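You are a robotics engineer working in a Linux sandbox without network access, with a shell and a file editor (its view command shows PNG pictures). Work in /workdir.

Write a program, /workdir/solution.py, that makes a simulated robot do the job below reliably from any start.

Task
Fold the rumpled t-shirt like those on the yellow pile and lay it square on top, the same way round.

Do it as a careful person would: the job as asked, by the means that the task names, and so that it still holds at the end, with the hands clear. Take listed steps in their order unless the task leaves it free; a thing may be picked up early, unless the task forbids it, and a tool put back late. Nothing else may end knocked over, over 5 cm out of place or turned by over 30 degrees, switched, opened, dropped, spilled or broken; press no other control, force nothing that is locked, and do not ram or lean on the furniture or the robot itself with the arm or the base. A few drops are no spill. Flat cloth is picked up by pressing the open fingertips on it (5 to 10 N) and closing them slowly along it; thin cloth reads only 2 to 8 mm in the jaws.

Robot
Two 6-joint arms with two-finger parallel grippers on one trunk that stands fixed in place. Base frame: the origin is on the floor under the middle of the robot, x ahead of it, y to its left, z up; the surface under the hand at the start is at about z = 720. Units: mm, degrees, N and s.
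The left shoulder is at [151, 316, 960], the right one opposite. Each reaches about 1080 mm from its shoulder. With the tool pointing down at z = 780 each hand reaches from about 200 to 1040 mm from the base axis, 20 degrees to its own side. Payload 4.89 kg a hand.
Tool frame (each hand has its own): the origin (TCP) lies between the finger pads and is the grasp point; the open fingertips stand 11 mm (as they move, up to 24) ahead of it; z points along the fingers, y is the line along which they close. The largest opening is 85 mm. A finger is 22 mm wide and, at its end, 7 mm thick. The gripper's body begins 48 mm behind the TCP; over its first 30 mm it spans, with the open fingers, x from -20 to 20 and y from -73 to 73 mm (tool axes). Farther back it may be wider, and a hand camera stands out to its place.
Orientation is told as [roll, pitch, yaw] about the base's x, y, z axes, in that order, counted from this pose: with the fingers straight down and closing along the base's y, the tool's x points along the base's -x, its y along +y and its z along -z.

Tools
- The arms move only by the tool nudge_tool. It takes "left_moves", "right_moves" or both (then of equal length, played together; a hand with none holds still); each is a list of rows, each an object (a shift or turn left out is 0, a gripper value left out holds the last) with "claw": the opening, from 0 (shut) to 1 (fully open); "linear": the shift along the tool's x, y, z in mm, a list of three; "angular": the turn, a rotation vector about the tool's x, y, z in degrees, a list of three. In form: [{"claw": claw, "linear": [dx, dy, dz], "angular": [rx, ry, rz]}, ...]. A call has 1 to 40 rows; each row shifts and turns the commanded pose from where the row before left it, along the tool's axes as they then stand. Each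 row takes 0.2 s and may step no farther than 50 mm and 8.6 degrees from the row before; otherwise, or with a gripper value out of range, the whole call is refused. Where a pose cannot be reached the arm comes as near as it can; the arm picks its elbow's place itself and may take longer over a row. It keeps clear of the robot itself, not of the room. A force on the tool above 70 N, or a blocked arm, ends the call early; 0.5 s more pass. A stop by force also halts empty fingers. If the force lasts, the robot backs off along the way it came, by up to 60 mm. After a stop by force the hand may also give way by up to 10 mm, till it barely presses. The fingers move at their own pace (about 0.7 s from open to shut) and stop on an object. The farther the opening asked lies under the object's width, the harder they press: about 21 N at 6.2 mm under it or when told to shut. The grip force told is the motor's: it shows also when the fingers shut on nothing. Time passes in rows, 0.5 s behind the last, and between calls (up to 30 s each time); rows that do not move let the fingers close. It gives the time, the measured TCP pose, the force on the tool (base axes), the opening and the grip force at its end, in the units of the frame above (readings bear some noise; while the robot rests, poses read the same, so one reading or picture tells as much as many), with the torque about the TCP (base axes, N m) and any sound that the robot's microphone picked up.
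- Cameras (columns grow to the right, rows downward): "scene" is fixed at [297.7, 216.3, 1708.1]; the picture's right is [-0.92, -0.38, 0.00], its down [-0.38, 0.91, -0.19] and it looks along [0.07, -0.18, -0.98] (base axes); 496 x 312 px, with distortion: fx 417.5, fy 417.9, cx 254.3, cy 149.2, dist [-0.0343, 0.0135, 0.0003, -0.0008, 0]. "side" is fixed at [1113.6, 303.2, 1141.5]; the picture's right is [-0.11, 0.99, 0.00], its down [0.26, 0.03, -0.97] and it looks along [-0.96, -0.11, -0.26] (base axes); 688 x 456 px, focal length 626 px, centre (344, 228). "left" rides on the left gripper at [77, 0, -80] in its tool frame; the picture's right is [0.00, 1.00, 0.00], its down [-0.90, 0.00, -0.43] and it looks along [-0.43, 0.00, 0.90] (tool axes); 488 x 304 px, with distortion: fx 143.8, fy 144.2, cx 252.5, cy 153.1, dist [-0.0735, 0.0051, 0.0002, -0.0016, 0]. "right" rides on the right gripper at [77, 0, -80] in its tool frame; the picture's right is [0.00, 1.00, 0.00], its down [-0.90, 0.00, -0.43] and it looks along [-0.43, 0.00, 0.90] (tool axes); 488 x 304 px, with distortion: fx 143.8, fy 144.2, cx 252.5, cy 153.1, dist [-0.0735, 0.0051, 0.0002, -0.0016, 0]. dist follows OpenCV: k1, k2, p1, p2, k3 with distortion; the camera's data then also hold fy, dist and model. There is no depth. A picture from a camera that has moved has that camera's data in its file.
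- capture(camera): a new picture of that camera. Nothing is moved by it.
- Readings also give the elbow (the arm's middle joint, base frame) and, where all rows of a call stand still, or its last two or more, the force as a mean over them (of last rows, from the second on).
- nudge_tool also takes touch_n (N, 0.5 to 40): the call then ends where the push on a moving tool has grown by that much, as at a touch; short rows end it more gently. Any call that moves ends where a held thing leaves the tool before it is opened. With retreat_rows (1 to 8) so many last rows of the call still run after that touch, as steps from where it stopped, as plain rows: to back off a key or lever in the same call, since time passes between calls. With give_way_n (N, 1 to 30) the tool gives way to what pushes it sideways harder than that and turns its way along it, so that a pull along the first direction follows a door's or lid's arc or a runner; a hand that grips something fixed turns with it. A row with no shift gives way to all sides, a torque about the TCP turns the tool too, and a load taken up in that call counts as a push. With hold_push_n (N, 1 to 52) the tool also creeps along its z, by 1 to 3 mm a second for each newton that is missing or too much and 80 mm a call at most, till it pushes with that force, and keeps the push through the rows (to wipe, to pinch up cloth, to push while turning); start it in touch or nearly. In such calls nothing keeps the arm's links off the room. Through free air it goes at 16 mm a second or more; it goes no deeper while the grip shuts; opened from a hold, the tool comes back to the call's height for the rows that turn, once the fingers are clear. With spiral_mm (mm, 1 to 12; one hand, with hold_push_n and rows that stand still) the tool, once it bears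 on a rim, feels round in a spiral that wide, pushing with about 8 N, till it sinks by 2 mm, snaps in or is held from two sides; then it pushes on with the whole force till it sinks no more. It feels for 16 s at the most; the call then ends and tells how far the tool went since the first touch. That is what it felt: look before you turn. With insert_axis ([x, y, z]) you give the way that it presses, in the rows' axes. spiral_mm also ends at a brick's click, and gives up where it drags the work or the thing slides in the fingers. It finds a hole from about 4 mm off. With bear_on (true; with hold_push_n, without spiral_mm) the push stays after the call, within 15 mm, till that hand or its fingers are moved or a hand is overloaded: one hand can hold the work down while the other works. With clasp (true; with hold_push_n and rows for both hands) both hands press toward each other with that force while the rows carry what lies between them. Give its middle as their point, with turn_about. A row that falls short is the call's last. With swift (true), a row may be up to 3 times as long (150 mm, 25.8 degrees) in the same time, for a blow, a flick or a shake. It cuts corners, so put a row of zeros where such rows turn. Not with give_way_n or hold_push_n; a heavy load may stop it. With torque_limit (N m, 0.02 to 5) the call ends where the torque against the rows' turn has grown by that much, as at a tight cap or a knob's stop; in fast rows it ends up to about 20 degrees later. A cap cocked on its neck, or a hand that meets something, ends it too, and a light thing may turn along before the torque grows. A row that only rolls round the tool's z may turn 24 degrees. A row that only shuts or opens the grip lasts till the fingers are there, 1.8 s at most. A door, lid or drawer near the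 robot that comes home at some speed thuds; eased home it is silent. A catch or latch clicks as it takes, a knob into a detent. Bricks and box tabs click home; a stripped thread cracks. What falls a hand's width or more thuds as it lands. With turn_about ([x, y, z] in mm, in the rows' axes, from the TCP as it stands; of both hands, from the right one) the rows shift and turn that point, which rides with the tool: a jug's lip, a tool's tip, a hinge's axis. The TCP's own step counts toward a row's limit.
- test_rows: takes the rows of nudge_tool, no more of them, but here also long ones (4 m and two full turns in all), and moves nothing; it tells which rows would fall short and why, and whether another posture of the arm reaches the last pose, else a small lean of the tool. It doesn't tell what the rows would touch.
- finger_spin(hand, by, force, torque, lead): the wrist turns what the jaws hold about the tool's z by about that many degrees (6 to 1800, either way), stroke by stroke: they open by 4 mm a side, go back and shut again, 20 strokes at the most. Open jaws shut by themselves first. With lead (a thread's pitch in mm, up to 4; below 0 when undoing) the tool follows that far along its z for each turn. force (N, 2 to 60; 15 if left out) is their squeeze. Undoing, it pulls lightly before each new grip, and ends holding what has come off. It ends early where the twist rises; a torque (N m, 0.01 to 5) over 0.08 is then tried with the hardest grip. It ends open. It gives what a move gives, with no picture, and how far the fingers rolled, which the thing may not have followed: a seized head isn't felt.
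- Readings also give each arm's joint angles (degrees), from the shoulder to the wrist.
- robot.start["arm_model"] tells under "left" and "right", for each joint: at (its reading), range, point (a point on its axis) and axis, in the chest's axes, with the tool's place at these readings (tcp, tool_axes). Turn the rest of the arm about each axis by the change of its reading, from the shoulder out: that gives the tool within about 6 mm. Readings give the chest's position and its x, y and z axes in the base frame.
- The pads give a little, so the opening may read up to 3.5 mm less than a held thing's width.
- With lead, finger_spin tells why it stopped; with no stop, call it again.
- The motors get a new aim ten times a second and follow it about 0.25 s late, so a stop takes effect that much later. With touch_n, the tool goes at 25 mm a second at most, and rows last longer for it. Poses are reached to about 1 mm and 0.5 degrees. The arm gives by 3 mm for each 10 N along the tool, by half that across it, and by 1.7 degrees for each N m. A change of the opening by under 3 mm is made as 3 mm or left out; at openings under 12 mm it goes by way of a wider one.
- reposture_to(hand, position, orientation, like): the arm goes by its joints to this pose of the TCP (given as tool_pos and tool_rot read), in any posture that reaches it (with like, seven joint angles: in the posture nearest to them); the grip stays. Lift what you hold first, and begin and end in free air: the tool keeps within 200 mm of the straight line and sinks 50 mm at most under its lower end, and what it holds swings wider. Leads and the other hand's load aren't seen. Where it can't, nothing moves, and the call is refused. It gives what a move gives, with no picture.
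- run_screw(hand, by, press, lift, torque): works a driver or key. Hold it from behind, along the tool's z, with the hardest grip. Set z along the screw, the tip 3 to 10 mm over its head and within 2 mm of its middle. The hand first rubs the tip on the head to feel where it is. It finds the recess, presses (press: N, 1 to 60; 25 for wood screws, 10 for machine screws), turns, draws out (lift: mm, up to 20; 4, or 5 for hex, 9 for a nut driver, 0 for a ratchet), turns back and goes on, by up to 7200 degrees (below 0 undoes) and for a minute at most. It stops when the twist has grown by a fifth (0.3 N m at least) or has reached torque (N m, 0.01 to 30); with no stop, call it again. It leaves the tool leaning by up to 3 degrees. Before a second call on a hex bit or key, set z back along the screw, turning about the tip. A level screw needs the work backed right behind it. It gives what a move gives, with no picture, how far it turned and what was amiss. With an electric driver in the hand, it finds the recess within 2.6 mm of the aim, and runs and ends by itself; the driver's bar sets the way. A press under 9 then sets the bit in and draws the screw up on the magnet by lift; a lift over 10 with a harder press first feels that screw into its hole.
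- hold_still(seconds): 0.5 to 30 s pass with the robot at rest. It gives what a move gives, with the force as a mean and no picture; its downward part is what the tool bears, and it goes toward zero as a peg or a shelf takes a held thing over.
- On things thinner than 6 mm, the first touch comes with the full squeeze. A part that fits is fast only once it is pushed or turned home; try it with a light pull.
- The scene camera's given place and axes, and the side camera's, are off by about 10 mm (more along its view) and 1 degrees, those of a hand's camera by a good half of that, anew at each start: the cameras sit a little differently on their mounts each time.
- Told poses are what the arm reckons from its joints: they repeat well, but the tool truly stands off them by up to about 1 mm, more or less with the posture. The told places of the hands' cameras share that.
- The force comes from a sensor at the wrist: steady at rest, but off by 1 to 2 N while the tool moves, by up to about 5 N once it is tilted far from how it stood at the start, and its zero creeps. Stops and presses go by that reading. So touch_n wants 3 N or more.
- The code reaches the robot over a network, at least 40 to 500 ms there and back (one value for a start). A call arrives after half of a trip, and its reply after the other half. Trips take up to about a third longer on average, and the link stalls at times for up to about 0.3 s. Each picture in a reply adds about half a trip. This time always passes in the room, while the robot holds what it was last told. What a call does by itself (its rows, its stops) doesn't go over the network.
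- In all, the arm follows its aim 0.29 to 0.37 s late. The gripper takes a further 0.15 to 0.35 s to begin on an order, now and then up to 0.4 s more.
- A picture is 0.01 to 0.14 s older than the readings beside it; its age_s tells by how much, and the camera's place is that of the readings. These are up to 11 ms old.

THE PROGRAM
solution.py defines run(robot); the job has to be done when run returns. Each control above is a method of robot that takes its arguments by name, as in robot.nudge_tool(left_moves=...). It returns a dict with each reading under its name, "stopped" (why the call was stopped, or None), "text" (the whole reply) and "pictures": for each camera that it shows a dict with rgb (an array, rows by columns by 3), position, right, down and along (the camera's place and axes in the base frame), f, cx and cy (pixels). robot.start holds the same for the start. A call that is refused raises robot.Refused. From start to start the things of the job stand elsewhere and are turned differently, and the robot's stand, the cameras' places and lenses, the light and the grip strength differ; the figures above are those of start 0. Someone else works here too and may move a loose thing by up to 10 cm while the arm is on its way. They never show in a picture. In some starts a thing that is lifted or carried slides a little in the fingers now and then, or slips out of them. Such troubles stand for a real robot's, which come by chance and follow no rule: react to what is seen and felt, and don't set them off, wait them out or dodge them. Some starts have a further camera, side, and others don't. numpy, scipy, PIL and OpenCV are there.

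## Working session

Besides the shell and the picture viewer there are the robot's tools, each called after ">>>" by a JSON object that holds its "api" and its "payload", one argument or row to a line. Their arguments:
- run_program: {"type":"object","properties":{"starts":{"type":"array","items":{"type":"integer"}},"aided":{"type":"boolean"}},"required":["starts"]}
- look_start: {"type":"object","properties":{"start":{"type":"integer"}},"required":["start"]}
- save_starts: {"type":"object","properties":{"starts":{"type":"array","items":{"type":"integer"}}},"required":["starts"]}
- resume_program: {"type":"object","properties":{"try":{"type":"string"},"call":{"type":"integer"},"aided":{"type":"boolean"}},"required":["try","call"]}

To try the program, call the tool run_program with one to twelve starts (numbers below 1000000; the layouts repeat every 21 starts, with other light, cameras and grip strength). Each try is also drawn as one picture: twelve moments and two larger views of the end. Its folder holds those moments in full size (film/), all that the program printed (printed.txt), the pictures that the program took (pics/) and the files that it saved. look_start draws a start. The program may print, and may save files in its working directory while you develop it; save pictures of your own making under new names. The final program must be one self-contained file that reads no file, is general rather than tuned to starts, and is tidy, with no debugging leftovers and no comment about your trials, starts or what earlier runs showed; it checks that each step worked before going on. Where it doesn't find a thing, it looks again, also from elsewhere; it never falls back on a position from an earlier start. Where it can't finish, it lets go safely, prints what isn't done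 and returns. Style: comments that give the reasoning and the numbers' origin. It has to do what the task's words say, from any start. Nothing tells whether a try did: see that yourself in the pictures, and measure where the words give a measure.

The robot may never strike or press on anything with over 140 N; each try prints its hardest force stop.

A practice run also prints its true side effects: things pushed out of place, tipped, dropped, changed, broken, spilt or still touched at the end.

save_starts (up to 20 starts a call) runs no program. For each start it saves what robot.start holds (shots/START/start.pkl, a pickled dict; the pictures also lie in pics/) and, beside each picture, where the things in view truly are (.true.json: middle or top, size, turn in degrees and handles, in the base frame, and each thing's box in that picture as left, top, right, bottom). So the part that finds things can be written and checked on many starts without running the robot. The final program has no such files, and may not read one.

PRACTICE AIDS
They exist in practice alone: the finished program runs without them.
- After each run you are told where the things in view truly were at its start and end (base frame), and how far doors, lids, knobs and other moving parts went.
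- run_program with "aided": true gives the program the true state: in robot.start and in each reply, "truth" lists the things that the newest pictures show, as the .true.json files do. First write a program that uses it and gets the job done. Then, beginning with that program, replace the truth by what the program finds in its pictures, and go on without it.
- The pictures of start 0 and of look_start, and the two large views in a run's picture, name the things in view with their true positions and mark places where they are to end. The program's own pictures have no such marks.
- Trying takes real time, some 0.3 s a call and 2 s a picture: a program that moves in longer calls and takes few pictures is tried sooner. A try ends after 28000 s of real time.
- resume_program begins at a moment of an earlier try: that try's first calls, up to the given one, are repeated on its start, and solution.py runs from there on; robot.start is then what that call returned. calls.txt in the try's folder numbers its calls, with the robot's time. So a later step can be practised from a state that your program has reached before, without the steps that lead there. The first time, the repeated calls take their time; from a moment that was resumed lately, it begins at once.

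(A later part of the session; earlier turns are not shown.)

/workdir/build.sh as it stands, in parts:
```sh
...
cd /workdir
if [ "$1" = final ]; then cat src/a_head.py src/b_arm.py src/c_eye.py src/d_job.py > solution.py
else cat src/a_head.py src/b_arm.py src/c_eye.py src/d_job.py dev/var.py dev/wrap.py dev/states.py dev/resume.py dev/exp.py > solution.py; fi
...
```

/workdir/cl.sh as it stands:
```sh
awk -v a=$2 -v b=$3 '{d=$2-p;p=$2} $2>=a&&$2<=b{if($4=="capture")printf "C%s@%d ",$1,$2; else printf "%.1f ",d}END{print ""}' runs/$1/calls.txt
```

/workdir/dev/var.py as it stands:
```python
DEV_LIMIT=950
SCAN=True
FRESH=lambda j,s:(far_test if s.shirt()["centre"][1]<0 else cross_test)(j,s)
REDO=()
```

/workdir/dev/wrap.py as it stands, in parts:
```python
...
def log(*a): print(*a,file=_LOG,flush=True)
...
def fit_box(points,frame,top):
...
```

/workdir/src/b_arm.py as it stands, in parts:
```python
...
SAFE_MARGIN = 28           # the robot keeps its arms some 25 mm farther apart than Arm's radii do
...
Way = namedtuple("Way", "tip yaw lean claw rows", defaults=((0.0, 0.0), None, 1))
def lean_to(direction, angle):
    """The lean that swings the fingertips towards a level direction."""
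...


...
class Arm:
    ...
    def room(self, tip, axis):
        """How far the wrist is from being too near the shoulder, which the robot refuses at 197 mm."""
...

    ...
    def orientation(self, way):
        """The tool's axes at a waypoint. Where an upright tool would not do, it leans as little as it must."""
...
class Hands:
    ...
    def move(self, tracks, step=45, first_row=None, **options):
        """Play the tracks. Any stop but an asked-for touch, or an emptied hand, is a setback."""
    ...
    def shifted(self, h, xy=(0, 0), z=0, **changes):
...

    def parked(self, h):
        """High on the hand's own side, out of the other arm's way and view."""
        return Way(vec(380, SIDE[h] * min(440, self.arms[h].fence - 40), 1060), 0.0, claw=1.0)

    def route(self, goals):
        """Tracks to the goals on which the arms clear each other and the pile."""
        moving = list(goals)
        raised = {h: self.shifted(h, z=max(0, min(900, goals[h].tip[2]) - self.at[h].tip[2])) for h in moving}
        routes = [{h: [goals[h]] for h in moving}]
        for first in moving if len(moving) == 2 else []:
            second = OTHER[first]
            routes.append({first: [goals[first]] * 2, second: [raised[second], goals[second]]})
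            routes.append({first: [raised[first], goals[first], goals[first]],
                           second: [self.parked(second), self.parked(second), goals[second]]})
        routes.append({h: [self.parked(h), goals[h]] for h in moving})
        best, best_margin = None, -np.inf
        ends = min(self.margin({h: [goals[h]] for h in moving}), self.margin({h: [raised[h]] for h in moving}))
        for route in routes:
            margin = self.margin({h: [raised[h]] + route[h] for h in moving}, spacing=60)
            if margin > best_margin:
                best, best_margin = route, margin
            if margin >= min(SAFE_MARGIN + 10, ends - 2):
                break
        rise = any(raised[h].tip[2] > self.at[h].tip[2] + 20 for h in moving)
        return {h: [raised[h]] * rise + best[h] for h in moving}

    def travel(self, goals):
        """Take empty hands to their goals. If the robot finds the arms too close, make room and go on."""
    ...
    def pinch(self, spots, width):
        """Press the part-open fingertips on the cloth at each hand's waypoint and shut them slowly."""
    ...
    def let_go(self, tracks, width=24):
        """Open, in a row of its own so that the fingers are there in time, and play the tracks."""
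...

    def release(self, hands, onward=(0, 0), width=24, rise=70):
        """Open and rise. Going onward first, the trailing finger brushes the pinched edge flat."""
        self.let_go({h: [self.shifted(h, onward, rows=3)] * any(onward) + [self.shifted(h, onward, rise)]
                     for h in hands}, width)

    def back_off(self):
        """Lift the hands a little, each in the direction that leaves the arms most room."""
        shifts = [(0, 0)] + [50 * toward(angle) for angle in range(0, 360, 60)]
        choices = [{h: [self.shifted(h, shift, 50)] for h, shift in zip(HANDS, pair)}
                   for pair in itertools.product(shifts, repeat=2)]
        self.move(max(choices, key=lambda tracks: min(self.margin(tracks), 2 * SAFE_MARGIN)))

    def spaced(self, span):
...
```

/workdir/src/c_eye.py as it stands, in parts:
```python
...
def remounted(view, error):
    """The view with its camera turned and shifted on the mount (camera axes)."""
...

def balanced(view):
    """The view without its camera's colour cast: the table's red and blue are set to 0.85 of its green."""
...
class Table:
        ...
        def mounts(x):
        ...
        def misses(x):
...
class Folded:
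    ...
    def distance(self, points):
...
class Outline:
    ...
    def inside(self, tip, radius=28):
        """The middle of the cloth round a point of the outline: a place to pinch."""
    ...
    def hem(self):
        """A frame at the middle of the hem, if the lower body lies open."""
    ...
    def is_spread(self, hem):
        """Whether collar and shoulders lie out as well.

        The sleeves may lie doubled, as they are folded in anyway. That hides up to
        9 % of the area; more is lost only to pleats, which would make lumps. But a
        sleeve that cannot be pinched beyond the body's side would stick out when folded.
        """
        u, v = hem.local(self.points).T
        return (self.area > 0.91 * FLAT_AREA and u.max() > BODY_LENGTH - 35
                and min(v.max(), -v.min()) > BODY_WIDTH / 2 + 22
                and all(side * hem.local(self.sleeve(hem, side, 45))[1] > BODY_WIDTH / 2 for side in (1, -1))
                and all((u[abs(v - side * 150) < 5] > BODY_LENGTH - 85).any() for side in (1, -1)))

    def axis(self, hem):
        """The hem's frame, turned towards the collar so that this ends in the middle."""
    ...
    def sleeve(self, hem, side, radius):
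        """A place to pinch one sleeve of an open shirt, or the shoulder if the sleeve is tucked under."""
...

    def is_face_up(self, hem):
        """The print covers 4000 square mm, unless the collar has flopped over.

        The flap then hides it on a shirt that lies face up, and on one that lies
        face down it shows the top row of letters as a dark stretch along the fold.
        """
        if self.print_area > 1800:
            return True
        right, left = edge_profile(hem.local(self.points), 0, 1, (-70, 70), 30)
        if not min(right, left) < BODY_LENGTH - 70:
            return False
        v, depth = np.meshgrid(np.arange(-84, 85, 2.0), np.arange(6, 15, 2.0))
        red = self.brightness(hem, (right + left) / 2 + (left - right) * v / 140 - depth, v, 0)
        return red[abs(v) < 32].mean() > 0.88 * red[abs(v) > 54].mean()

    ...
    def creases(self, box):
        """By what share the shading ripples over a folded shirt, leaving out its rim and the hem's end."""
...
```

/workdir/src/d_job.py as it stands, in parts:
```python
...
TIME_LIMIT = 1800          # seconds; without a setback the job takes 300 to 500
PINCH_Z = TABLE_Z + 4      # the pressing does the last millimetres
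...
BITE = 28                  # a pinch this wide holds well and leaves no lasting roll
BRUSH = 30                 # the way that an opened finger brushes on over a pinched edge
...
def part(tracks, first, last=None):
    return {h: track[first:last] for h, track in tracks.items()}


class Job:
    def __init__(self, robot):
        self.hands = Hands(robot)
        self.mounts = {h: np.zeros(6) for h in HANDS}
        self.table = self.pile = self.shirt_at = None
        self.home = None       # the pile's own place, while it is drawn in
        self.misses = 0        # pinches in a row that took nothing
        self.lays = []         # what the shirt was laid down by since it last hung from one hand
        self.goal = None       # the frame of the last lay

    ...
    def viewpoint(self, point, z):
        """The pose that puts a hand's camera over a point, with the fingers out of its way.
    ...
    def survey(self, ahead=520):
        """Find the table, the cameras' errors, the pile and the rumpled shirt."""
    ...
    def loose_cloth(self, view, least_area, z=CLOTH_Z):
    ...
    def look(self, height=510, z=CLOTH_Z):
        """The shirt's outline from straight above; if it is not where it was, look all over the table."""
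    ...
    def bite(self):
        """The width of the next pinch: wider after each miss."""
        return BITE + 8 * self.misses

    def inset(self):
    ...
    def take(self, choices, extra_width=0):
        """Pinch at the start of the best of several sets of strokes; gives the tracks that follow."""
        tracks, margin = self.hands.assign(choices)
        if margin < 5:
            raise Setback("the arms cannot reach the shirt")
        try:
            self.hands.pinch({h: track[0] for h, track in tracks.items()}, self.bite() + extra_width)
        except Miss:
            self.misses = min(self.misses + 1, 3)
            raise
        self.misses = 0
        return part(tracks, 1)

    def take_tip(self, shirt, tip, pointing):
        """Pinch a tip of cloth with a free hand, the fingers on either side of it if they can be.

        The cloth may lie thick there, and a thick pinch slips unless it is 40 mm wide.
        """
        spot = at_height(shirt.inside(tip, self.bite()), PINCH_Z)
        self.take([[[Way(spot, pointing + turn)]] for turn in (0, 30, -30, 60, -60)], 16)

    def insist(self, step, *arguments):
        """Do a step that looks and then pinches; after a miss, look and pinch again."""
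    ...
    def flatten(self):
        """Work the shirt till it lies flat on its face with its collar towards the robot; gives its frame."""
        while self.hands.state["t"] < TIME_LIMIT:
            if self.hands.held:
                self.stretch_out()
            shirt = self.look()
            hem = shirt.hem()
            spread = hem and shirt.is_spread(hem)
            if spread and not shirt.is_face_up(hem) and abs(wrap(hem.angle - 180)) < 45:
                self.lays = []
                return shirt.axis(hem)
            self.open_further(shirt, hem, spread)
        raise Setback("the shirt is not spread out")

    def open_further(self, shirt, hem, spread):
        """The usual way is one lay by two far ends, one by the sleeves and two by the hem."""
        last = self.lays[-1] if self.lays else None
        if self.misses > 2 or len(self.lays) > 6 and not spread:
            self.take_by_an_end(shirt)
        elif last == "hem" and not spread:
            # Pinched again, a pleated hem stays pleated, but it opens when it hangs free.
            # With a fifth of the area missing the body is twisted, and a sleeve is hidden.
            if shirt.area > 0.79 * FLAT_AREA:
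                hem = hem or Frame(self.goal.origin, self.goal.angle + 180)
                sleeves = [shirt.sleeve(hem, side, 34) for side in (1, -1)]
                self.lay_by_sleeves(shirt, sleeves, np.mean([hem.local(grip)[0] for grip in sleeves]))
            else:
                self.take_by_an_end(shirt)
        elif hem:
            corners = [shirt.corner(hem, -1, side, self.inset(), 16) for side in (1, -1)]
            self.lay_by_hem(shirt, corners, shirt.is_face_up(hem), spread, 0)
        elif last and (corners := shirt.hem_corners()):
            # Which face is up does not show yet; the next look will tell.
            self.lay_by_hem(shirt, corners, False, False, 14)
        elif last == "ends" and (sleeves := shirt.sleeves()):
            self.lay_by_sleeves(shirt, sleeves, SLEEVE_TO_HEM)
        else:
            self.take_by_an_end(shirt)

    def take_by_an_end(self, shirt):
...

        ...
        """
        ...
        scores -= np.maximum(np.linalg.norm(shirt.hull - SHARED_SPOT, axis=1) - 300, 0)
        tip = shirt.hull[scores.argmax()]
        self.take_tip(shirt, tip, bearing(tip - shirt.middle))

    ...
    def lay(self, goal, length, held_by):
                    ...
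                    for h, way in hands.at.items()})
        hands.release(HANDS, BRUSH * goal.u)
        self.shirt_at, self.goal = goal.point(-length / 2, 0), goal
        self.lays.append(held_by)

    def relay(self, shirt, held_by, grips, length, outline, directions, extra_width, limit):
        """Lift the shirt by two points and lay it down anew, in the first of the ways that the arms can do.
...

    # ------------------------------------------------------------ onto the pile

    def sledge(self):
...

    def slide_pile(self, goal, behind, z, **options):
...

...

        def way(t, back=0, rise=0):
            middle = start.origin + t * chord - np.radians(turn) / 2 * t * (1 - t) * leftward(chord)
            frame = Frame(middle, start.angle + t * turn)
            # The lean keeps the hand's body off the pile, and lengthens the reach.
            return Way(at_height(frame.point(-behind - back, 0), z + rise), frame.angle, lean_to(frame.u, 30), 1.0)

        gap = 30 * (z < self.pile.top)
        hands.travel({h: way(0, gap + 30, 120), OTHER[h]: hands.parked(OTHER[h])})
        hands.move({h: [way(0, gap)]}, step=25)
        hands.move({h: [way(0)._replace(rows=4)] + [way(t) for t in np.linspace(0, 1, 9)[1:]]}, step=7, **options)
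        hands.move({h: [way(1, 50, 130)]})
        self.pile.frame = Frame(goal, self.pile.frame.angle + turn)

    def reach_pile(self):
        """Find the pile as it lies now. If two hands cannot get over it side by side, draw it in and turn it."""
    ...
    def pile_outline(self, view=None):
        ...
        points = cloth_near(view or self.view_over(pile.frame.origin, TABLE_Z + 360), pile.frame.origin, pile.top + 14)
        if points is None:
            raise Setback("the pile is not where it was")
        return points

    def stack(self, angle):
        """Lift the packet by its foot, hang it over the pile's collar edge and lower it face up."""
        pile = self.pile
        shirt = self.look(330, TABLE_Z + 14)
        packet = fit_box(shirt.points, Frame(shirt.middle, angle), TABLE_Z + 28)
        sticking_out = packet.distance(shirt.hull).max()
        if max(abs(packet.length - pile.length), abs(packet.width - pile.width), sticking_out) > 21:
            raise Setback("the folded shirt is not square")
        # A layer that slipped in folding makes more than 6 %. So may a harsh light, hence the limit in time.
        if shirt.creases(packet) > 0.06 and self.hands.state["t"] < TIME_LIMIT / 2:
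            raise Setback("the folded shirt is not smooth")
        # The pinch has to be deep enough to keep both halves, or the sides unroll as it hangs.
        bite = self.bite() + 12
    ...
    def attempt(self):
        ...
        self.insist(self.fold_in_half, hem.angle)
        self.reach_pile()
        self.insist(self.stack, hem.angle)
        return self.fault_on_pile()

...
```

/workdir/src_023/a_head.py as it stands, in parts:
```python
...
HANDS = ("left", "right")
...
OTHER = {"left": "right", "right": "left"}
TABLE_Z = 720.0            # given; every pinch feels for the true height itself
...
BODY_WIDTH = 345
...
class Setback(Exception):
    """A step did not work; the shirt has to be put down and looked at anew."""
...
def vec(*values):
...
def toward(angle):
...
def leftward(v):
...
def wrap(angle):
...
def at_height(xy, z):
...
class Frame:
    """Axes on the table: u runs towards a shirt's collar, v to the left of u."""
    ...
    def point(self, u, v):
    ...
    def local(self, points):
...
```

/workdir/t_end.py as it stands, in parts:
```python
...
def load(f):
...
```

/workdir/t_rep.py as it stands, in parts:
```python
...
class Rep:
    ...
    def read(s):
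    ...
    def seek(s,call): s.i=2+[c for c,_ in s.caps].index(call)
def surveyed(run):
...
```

```bash
cd /workdir; grep -v LOOK runs/025_start256/log.txt | tail -32 | cut -c1-330; echo; cut -c1-330 runs/025_start257/log.txt
```

```text
layout 4
#1 survey.travel.move[7] t=2.9 w=1  l:[561,249,1104][0,0,0] o85.1 F[0,1,0] r:[560,-252,1104][0,0,0] o85.1 F[0,0,0]
#4 survey.travel.move[12] t=7.2 w=5  l:[520,251,1083][0,0,-90] o85.1 F[1,0,1] r:[519,-249,1085][0,0,90] o85.1 F[0,0,0]
#7 survey.travel.move[20] t=12.3 w=9  l:[520,280,1084][0,0,70] o85.1 F[1,0,0] r:[520,-280,1085][0,0,-70] o85.1 F[0,0,0]
#10 survey.travel.move[9] t=15.1 w=12  l:[520,229,964][0,0,0] o85.1 F[0,0,1] r:[520,-230,965][0,0,0] o85.1 F[0,0,0]
#13 view_over.travel.move[19] t=22.9 w=19  l:[942,105,981][-4,20,148] o85.1 F[0,0,-1] r:[378,-440,1084][0,0,0] o85.1 F[0,0,0]
#15 view_over.travel.move[19] t=27.6 w=22  l:[379,264,1082][0,0,0] o85.1 F[1,0,0] r:[947,-119,977][4,19,-149] o85.1 F[0,0,-1]
  <box> [1076,-76] 81.5 235 214 out 4 widths [198,210,216,218]
  <survey> (np.float64(0.0), '[310,-371,1488,334]', {'left': [0.4, -0.6, 0.1, 4.2, 1.5, -0.4], 'right': [0.8, -0.7, -0.1, -0.8, 4.4, 3.3]}, 'pile', '[1076,-76]', np.float64(81.5), 235, 214, np.float64(772.0))
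PILE [('[1073,-74,772]', -9.0), ('[1078,-77,751]', -8.0), ('[1087,-71,730]', -10.0)]
#17 view_over.travel.move[1] t=28.9 w=24  l:[380,264,1084][0,0,0] o85.1 F[0,0,0] r:[947,-121,979][4,19,-148] o85.1 F[1,0,-1]
  <box> [1076,-76] 81.7 235 214 out 3 widths [198,210,215,218]
  <check_pile> ('[1076,-76]', np.float64(81.7), 235, 214, np.float64(772.0))
#19 slide_pile.travel.move[18] t=33.5 w=27  l:[380,264,1084][0,0,0] o85.1 F[0,0,0] r:[984,-63,913][2,-32,-9] o85.1 F[0,0,0]
#20 reach_pile.slide_pile.move[5] t=35.2 w=28  r:[1014,-68,794][1,-32,-9] o85.6 F[-1,1,3]
#21 reach_pile.slide_pile.move[40] t=43.9 w=43  r:[834,26,790][0,-31,-32] o85.6 F[10,-8,25]
#22 reach_pile.slide_pile.move[20] t=48.6 w=50  r:[745,114,790][0,-30,-45] o85.6 F[6,-8,24]
#23 reach_pile.slide_pile.move[4] t=50.1 w=52  r:[693,156,910][0,-29,-45] o85.1 F[0,0,0]
#24 view_over.travel.move[18] t=54.4 w=55  l:[672,124,979][-4,19,142] o85.1 F[0,0,-1] r:[380,-440,1085][0,0,0] o85.1 F[0,0,0]
  <box> [790,73] 45.4 236 213 out 2 widths [196,208,214,216]
  <check_pile> ('[790,73]', np.float64(45.4), 236, 213, np.float64(772.0))
PILE [('[787,76,772]', -45.0), ('[784,73,751]', -44.0), ('[793,73,730]', -46.0)]
#26 _try.travel.move[18] t=59.1 w=58  l:[380,266,1083][0,0,0] o85.1 F[0,0,0] r:[734,158,916][1,-30,-46] o85.1 F[0,0,0]
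margin 123.84421416530003
TEST every row is in reach

layout 5
#1 _try.travel.move[15] t=4.6 w=2  l:[790,0,926][0,0,0] o23.1 F[0,0,0] r:[277,1,923][0,0,0] o24.5 F[0,0,0]
#2 cross_test._try.move[4] t=7.1 w=3  l:[803,-1,754][0,0,0] o23.1 F[0,0,0] r:[278,0,754][0,0,0] o24.5 F[0,0,0]
#3 cross_test._try.move[5] t=9.8 w=5  l:[802,196,750][0,0,0] o23.1 F[0,0,0] r:[278,194,751][0,0,0] o24.5 F[1,-1,0]
margin 33.08236347255172
#4 release.let_go.move[6] t=11.6 w=6  l:[801,224,786][0,0,0] o23.1 F[0,0,0] r:[278,224,782][0,0,0] o24.5 F[0,-1,-1]
    !! ['right hand out of reach, approached as far as the arm can: row 5 (row 5: the arm would meet the other arm; short by 4.0 mm and 0.0 degrees)']
  <move> SETBACK out of reach
FAILED out of reach
margin 9.958123061611929
#5 LOOK scene x [[416,127,722],[426,220,722],[551,192,721],[361,171,721],[540,270,727]] 0.17 856.0
#6 _try.travel.move[20] t=13.8 w=8  l:[802,224,820][0,0,0] o23.1 F[0,0,0] r:[278,226,786][0,0,0] o24.5 F[0,-1,0]
    !! ['right hand out of reach, approached as far as the arm can: row 1 (row 1: the arm would meet the other arm; short by 31.0 mm and 0.0 degrees)']
  <move> SETBACK out of reach
#7 travel.back_off.move[2] t=15.1 w=8  l:[752,225,870][0,0,0] o23.1 F[0,-1,-1] r:[303,182,836][0,0,0] o24.5 F[0,0,0]
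#8 _try.travel.move[17] t=16.3 w=9  l:[752,224,924][0,0,0] o23.1 F[0,-1,0] r:[303,182,905][0,0,0] o24.5 F[0,-1,0]
    !! ['right hand out of reach, approached as far as the arm can: row 2 (row 2: the arm would meet the other arm; short by 19.0 mm and 0.0 degrees)']
  <move> SETBACK out of reach
FAILED out of reach
```

```bash
cd /workdir; sed -i "s/for call,lays in .*/for call,lays in ((301,['ends','sleeves','hem']),(309,['ends','sleeves','hem']),(317,['ends','sleeves','hem']),(364,['ends','sleeves','hem'])):/" tmp/a.py; python3 tmp/a.py | cut -c1-230; python3 - <<'E'
import sys; sys.path.insert(0,'/workdir')
from t_rep import *
import os; os.chdir('/workdir')
for run,t in (('runs/024_start256',821),('runs/024_start254',403),('runs/024_start263',389),('runs/024_start255',552)):
    r,j=surveyed(run); call=[c for c,x in r.caps if int(x)==t][0]; r.seek(call); f=r.fs[r.i]; h='left' if 'left' in f else 'right'
    if '256' in run: j.pile.frame=Frame((785,85),45)
    o=j.loose_cloth(remounted(balanced(load(f)),j.mounts[h]),6400,TABLE_Z+14)[0]; p=fit_box(o.points,Frame(o.middle,180),748)
    print(run,t,load(f)['position'],p.length,p.width,p.distance(o.hull).max(),o.creases(p))
E
bash cl.sh 024_start263 340 430
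```

```text
table -0.2 [ 229. -856.  931.  391.] pile [ 483. -316.] 8 232 210 774.0 fence inf
--- 301 [ 536. -136.] 88
assign 54 {'left': ([294.0, 214.0, 724.0], -34, [294.0, 214.0, 724.0], -34)}
   move ['pinch', 'travel', 'move'] 11 {'left': ([294.0, 214.0, 848.0], [0.0, 0.0, -34.0]), 'right': ([380.0, -440.0, 1084.0], [0.0, 0.0, 0.0])}
   move ['take', 'pinch', 'move'] 3 {'left': ([294.0, 214.0, 748.0], [0.0, 0.0, -34.0])}
   move ['take_tip', 'take', 'pinch'] 8 {'left': ([294.0, 214.0, 748.0], [0.0, 0.0, -34.0])}
--- 309 [ 536. -136.] 88
assign 56 {'left': ([294.0, 213.0, 724.0], -33, [294.0, 213.0, 724.0], -33)}
   move ['pinch', 'travel', 'move'] 11 {'left': ([294.0, 213.0, 848.0], [0.0, 0.0, -33.0]), 'right': ([380.0, -440.0, 1084.0], [0.0, 0.0, 0.0])}
   move ['take', 'pinch', 'move'] 3 {'left': ([294.0, 213.0, 748.0], [0.0, 0.0, -33.0])}
   move ['take_tip', 'take', 'pinch'] 8 {'left': ([294.0, 213.0, 748.0], [0.0, 0.0, -33.0])}
--- 317 [ 536. -137.] 88
assign 59 {'left': ([298.0, 215.0, 724.0], -33, [298.0, 215.0, 724.0], -33)}
   move ['pinch', 'travel', 'move'] 11 {'left': ([298.0, 215.0, 848.0], [-0.0, 0.0, -33.0]), 'right': ([380.0, -440.0, 1084.0], [0.0, 0.0, 0.0])}
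   move ['take', 'pinch', 'move'] 3 {'left': ([298.0, 215.0, 748.0], [-0.0, 0.0, -33.0])}
   move ['take_tip', 'take', 'pinch'] 8 {'left': ([298.0, 215.0, 748.0], [-0.0, 0.0, -33.0])}
--- 364 [ 555. -121.] 90
assign 301 {'left': ([801.0, 213.0, 724.0], 33, [801.0, 213.0, 724.0], 33)}
   move ['pinch', 'travel', 'move'] 9 {'left': ([801.0, 213.0, 848.0], [0.0, 0.0, 33.0]), 'right': ([380.0, -440.0, 1084.0], [0.0, 0.0, 0.0])}
   move ['take', 'pinch', 'move'] 3 {'left': ([801.0, 213.0, 748.0], [0.0, 0.0, 33.0])}
   move ['take_tip', 'take', 'pinch'] 8 {'left': ([801.0, 213.0, 748.0], [0.0, 0.0, 33.0])}
table 0.0 [ 310. -371. 1492.  334.] pile [1075.  -76.] 82 235 214 772.0 fence 304.40016235373747
runs/024_start256 821 [ 495.4  -81.9 1049.5] 234.05836605269508 203.57901662983056 4.673559341950707 0.069843605
table -0.2 [ 229. -856.  931.  391.] pile [ 483. -316.] 8 232 210 774.0 fence inf
runs/024_start254 403 [ 445.   116.3 1050.2] 230.0208982718729 207.14468106104147 10.450875281670946 0.03175963
table 0.1 [ 228. -859.  930.  387.] pile [ 483. -318.] 1 232 212 774.0 fence inf
runs/024_start263 389 [ 548.5  273.8 1100.3] 140.55157715371558 401.0144347146005 8.562362282180828 0.10482817
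table 0.2 [ 227. -860.  930.  388.] pile [ 446. -401.] 18 230 208 776.0 fence inf
runs/024_start255 552 [ 429.6   42.2 1048.7] 230.71368963522983 206.37374197132908 8.91189289177592 0.03681355
C123@340 5.5 1.4 2.8 3.2 3.3 3.9 C130@360 4.0 1.4 7.2 1.8 1.6 1.2 9.9 2.0 C139@389 3.4 1.4 7.6 4.1 3.6 1.0 3.4 3.4 3.8 C149@421 1.4 C151@422 4.3 1.4 
```

View /workdir/runs/024_start254/film.png

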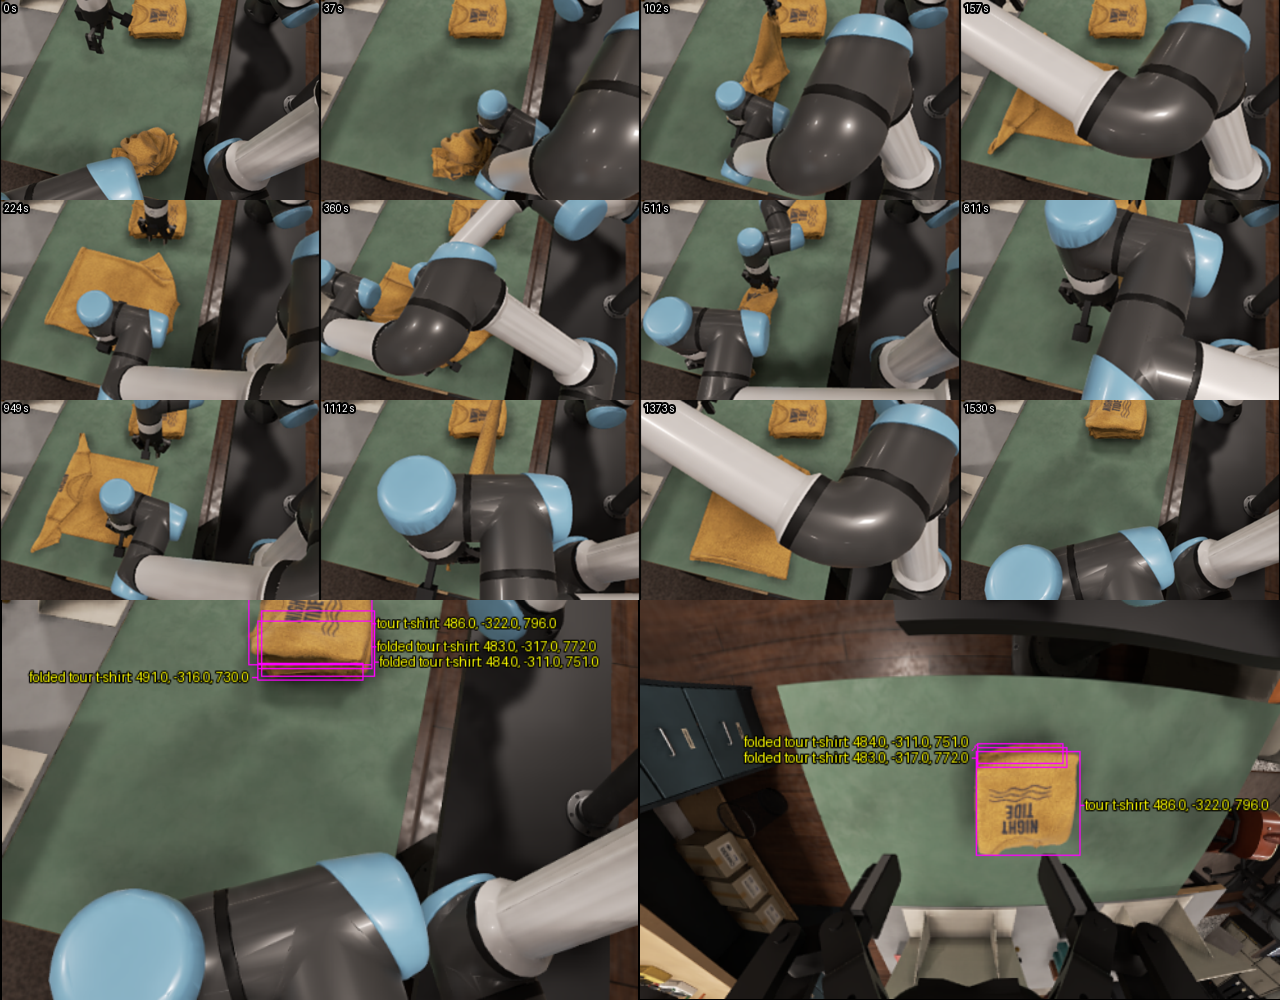

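```bash
cd /workdir; cp -r src src_024; python3 - <<'E'
def sub(f,a,b):
    s=open(f).read(); assert s.count(a)==1,(f,a); open(f,'w').write(s.replace(a,b))
B,C,D='src/b_arm.py','src/c_eye.py','src/d_job.py'
sub(B,'''    def parked(self, h):''','''    def eased(self, ways, wanted):
        """The hands' waypoints, shifted aside if the arms need that for the wanted margin."""
        def margin(choice):
            return min(self.margin({h: [way] for h, way in choice.items()}), wanted)

        if margin(ways) >= wanted:
            return ways
        shifts = [vec(0, 0, 0)] + [at_height(50 * toward(angle), 0) for angle in range(0, 360, 60)]
        return max(({h: way._replace(tip=way.tip + shift) for (h, way), shift in zip(ways.items(), picked)}
                    for picked in itertools.product(shifts, repeat=len(ways))), key=margin)

    def parked(self, h):''')
sub(B,'''        raised = {h: self.shifted(h, z=max(0, min(900, goals[h].tip[2]) - self.at[h].tip[2])) for h in moving}
''','''        raised = {h: self.shifted(h, z=max(0, min(900, goals[h].tip[2]) - self.at[h].tip[2])) for h in moving}
        rise = any(raised[h].tip[2] > self.at[h].tip[2] + 20 for h in moving)
        if rise:
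            raised = self.eased(raised, SAFE_MARGIN + 16)
''')
sub(B,'''        rise = any(raised[h].tip[2] > self.at[h].tip[2] + 20 for h in moving)
        return {h''','''        return {h''')
sub(B,'''        self.let_go({h: [self.shifted(h, onward, rows=3)] * any(onward) + [self.shifted(h, onward, rise)]
                     for h in hands}, width)
''','''        risen = self.eased({h: self.shifted(h, onward, rise) for h in hands}, SAFE_MARGIN)
        self.let_go({h: [self.shifted(h, onward, rows=3)] * any(onward) + [risen[h]] for h in hands}, width)
''')
sub(B,'''        shifts = [(0, 0)] + [50 * toward(angle) for angle in range(0, 360, 60)]
        choices = [{h: [self.shifted(h, shift, 50)] for h, shift in zip(HANDS, pair)}
                   for pair in itertools.product(shifts, repeat=2)]
        self.move(max(choices, key=lambda tracks: min(self.margin(tracks), 2 * SAFE_MARGIN)))
''','''        ways = self.eased({h: self.shifted(h, z=50) for h in HANDS}, 2 * SAFE_MARGIN)
        self.move({h: [way] for h, way in ways.items()})
''')
# sleeves
sub(C,'''        9 % of the area; more is lost only to pleats, which would make lumps. But a
        sleeve that cannot be pinched beyond the body's side would stick out when folded.
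''','''        9 % of the area; more is lost only to pleats, which would make lumps.
''')
sub(C,'''                and all(side * hem.local(self.sleeve(hem, side, 45))[1] > BODY_WIDTH / 2 for side in (1, -1))
''','')
sub(C,'''    def is_face_up(self, hem):''','''    def has_sleeves_out(self, hem):
        """A sleeve that cannot be pinched beyond the body's side would stick out of the folded shirt."""
        return all(side * hem.local(self.sleeve(hem, side, 45))[1] > BODY_WIDTH / 2 for side in (1, -1))

    def is_face_up(self, hem):''')
sub(D,'''            if spread and not shirt.is_face_up(hem) and abs(wrap(hem.angle - 180)) < 45:
                self.lays = []
                return shirt.axis(hem)
            self.open_further(shirt, hem, spread)
''','''            in_place = spread and not shirt.is_face_up(hem) and abs(wrap(hem.angle - 180)) < 45
            if in_place and shirt.has_sleeves_out(hem):
                self.lays = []
                return shirt.axis(hem)
            self.open_further(shirt, hem, spread and not in_place)
''')
# failure memory
sub(D,'''        self.misses = 0        # pinches in a row that took nothing
''','''        self.misses = []       # the places of the pinches that have failed in a row
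''')
sub(D,'''        return BITE + 8 * self.misses
''','''        return BITE + 8 * min(len(self.misses), 3)
''')
sub(D,'''        if margin < 5:
            raise Setback("the arms cannot reach the shirt")
        try:
            self.hands.pinch({h: track[0] for h, track in tracks.items()}, self.bite() + extra_width)
        except Miss:
            self.misses = min(self.misses + 1, 3)
            raise
        self.misses = 0
''','''        try:
            if margin < 5:
                raise Setback("the arms cannot reach the shirt")
            self.hands.pinch({h: track[0] for h, track in tracks.items()}, self.bite() + extra_width)
        except Setback:
            self.misses.append(choices[0][0][0].tip[:2])
            raise
        self.misses = []
''')
sub(D,'''        spot = at_height(shirt.inside(tip, self.bite()), PINCH_Z)
        self.take([[[Way(spot, pointing + turn)]] for turn in (0, 30, -30, 60, -60)], 16)
''','''        spot = shirt.inside(tip, self.bite())
        # The second waypoint makes sure that the hand has room to lift the cloth.
        self.take([[[Way(at_height(spot, z), pointing + turn) for z in (PINCH_Z, 950)]]
                   for turn in (0, 30, -30, 60, -60)], 16)
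''')
sub(D,"if self.misses > 2 or len","if len(self.misses) > 2 or len")
sub(D,'''        tip = shirt.hull[scores.argmax()]
''','''        for spot in self.misses[1:]:
            scores -= 300 * (np.linalg.norm(shirt.hull - spot, axis=1) < 90)
        tip = shirt.hull[scores.argmax()]
''')
sub(D,'''        hands.release(HANDS, BRUSH * goal.u)
        self.shirt_at, self.goal = goal.point(-length / 2, 0), goal
        self.lays.append(held_by)
''','''        self.shirt_at, self.goal = goal.point(-length / 2, 0), goal
        self.lays.append(held_by)
        hands.release(HANDS, BRUSH * goal.u)
''')
# the slide
sub(D,'''        def way(t, back=0, rise=0):
            middle = start.origin + t * chord - np.radians(turn) / 2 * t * (1 - t) * leftward(chord)
            frame = Frame(middle, start.angle + t * turn)
            # The lean keeps the hand's body off the pile, and lengthens the reach.
            return Way(at_height(frame.point(-behind - back, 0), z + rise), frame.angle, lean_to(frame.u, 30), 1.0)

        gap = 30 * (z < self.pile.top)
        hands.travel({h: way(0, gap + 30, 120), OTHER[h]: hands.parked(OTHER[h])})
        hands.move({h: [way(0, gap)]}, step=25)
        hands.move({h: [way(0)._replace(rows=4)] + [way(t) for t in np.linspace(0, 1, 9)[1:]]}, step=7, **options)
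        hands.move({h: [way(1, 50, 130)]})
        self.pile.frame = Frame(goal, self.pile.frame.angle + turn)
''','''        def middle(t):
            return start.origin + t * chord - np.radians(turn) / 2 * t * (1 - t) * leftward(chord)

        def way(t, back=0, rise=0):
            frame = Frame(middle(t), start.angle + t * turn)
            # The lean keeps the hand's body off the pile, and lengthens the reach.
            return Way(at_height(frame.point(-behind - back, 0), z + rise), frame.angle, lean_to(frame.u, 30), 1.0)

        gap, shares = 30 * (z < self.pile.top), np.linspace(0, 1, 9)
        hands.travel({h: way(0, gap + 30, 120), OTHER[h]: hands.parked(OTHER[h])})
        # A stop only cuts the slide short: the pile is looked at afterwards, and slid on from there.
        with suppress(Setback):
            hands.move({h: [way(0, gap)]}, step=25)
            hands.move({h: [way(0)._replace(rows=4)] + [way(t) for t in shares[1:]]}, step=7, **options)
        done = min(shares, key=lambda t: np.linalg.norm(way(t).tip - hands.tip(h)))
        self.pile.frame = Frame(middle(done), self.pile.frame.angle + done * turn)
        with suppress(Setback):
            hands.move({h: [way(done, 50, 130)]})
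''')
sub(D,'''        if points is None:
            raise Setback("the pile is not where it was")
''','''        if points is None:
            # Only its place is taken over, as a shirt on it would falsify its height.
            self.survey()
            self.pile, pile.frame = pile, self.pile.frame
            raise Setback("the pile is not where it was")
''')
sub(D,'''    def stack(self, angle):
        """Lift the packet by its foot, hang it over the pile's collar edge and lower it face up."""
        pile = self.pile
        shirt = self.look(330, TABLE_Z + 14)
        packet = fit_box(shirt.points, Frame(shirt.middle, angle), TABLE_Z + 28)
        sticking_out = packet.distance(shirt.hull).max()
        if max(abs(packet.length - pile.length), abs(packet.width - pile.width), sticking_out) > 21:
            raise Setback("the folded shirt is not square")
        # A layer that slipped in folding makes more than 6 %. So may a harsh light, hence the limit in time.
        if shirt.creases(packet) > 0.06 and self.hands.state["t"] < TIME_LIMIT / 2:
            raise Setback("the folded shirt is not smooth")
''','''    def stack(self, angle):
        """Lift the packet by its foot, hang it over the pile's collar edge and lower it face up."""
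        pile = self.pile
        shirt, packet = self.look_at_packet(angle)
''')
sub(D,'''    # ------------------------------------------------------------ onto the pile
''','''    def look_at_packet(self, angle):
        """The folded shirt's outline, and the rectangle that fits it."""
        shirt = self.look(330, TABLE_Z + 14)
        return shirt, fit_box(shirt.points, Frame(shirt.middle, angle), TABLE_Z + 28)

    def check_packet(self, angle):
        shirt, packet = self.look_at_packet(angle)
        sticking_out = packet.distance(shirt.hull).max()
        if max(abs(packet.length - self.pile.length), abs(packet.width - self.pile.width), sticking_out) > 21:
            raise Setback("the folded shirt is not square")
        # A layer that slipped in folding makes more than 6 %. So may a harsh light, hence the limit in time.
        if shirt.creases(packet) > 0.06 and self.hands.state["t"] < TIME_LIMIT / 2:
            raise Setback("the folded shirt is not smooth")

    # ------------------------------------------------------------ onto the pile
''')
sub(D,'''        self.reach_pile()
        self.insist(self.stack''','''        self.check_packet(hem.angle)
        self.reach_pile()
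        self.insist(self.stack''')
E
grep -n "misses" src/d_job.py dev/*.py | grep -v exp_old
cat > dev/exp.py <<'E'

def experiment(job,spy,name): pass
def _try(f,*a,**k):
    try: f(*a,**k)
    except Setback as e: log('FAILED',e); return True
def near_test(job,spy):
    H=job.hands
    for x,y,yaw in ((294,-214,34),(294,-214,34),(280,-200,0),(310,-230,-40),(330,-200,34),(280,-150,90),(270,-280,60)):
        w=Way(vec(x,y,PINCH_Z),yaw); A=H.arms['right']; ax=A.orientation(w); log('room',A.room(w.tip,ax[:,2]),'lean',np.degrees(np.arccos(-ax[2,2])))
        _try(H.pinch,{'right':w},44); H.held=set()
def cross_test(job,spy):
    H=job.hands
    for near,far,xn,xf,y,sg in (('right','left',278,802,195,1),('right','left',300,830,150,1),('left','right',330,760,-170,-1),('left','right',290,800,-190,-1),('right','left',362,718,-20,1),('left','right',470,825,-130,-1)):
        log('CASE',near,xn,xf,y)
        _try(H.travel,{far:Way(vec(xf-10,0,900),0.,claw=.28),near:Way(vec(xn,0,900),0.,claw=.28)})
        _try(H.move,{far:[Way(vec(xf,0,730),0.)],near:[Way(vec(xn,0,730),0.)]})
        _try(H.move,{far:[Way(vec(xf,y,727),0.)],near:[Way(vec(xn,y,727),0.)]})
        log('margin',H.margin({h:[H.at[h]] for h in HANDS}))
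        _try(H.release,HANDS,vec(0,30*sg)); log('margin',H.margin({h:[H.at[h]] for h in HANDS}))
        v='left' if sg>0 else 'right'
        _try(H.travel,{v:job.viewpoint(vec(540,60*sg),1230),OTHER[v]:H.parked(OTHER[v])})
E
sed -i 's/^FRESH=.*/FRESH=lambda j,s:(near_test if s.shirt()["centre"][0]>440 else cross_test)(j,s)/' dev/var.py; ./build.sh
```

```text
src/d_job.py:51:        self.misses = []       # the places of the pinches that have failed in a row
src/d_job.py:178:        return BITE + 8 * min(len(self.misses), 3)
src/d_job.py:192:            self.misses.append(choices[0][0][0].tip[:2])
src/d_job.py:194:        self.misses = []
src/d_job.py:236:        if len(self.misses) > 2 or len(self.lays) > 6 and not spread:
src/d_job.py:270:        for spot in self.misses[1:]:
src/d_job.py:317:        if self.misses:
1759 solution.py
```

>>> {"api": "run_program", "payload": {
  "starts": [257,262],
  "aided": true
}}

```text
start 257: the program ran to its end; ended at 62 s after 28 calls; force stops 7, the hardest at 70 N; side effects: none; picture: runs/026_start257/film.png
truly, at the start (base frame, mm): tour t-shirt middle [449.0, 206.0, 757.0], its own corners (two of the hem, then the upper outer ends) [[416.0, 127.0, 722.0], [426.0, 220.0, 722.0], [551.0, 192.0, 721.0], [361.0, 171.0, 721.0]], the middle of its top edge [540.0, 270.0, 727.0], 17% lying open
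truly, at the end (base frame, mm): tour t-shirt middle [449.0, 206.0, 757.0], its own corners (two of the hem, then the upper outer ends) [[416.0, 127.0, 722.0], [426.0, 220.0, 722.0], [551.0, 192.0, 721.0], [361.0, 171.0, 721.0]], the middle of its top edge [540.0, 270.0, 727.0], 17% lying open; folded tour t-shirt middle [523.0, -379.0, 751.0], turned -120.0 degrees; folded tour t-shirt middle [525.0, -384.0, 772.0], turned -121.0 degrees; folded tour t-shirt middle [525.0, -387.0, 730.0], turned -123.0 degrees

start 262: the program ran to its end; ended at 101 s after 36 calls; force stops 0; side effects: none; picture: runs/026_start262/film.png
truly, at the start (base frame, mm): tour t-shirt middle [363.0, 360.0, 757.0], its own corners (two of the hem, then the upper outer ends) [[332.0, 282.0, 722.0], [339.0, 374.0, 722.0], [465.0, 349.0, 721.0], [276.0, 325.0, 721.0]], the middle of its top edge [453.0, 426.0, 727.0], 17% lying open; folded tour t-shirt middle [417.0, -288.0, 772.0], turned -90.0 degrees; folded tour t-shirt middle [416.0, -288.0, 751.0], turned -89.0 degrees; folded tour t-shirt middle [421.0, -295.0, 730.0], turned -92.0 degrees
truly, at the end (base frame, mm): tour t-shirt middle [363.0, 360.0, 757.0], its own corners (two of the hem, then the upper outer ends) [[332.0, 282.0, 722.0], [339.0, 374.0, 722.0], [465.0, 349.0, 721.0], [276.0, 325.0, 721.0]], the middle of its top edge [453.0, 426.0, 727.0], 17% lying open
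```

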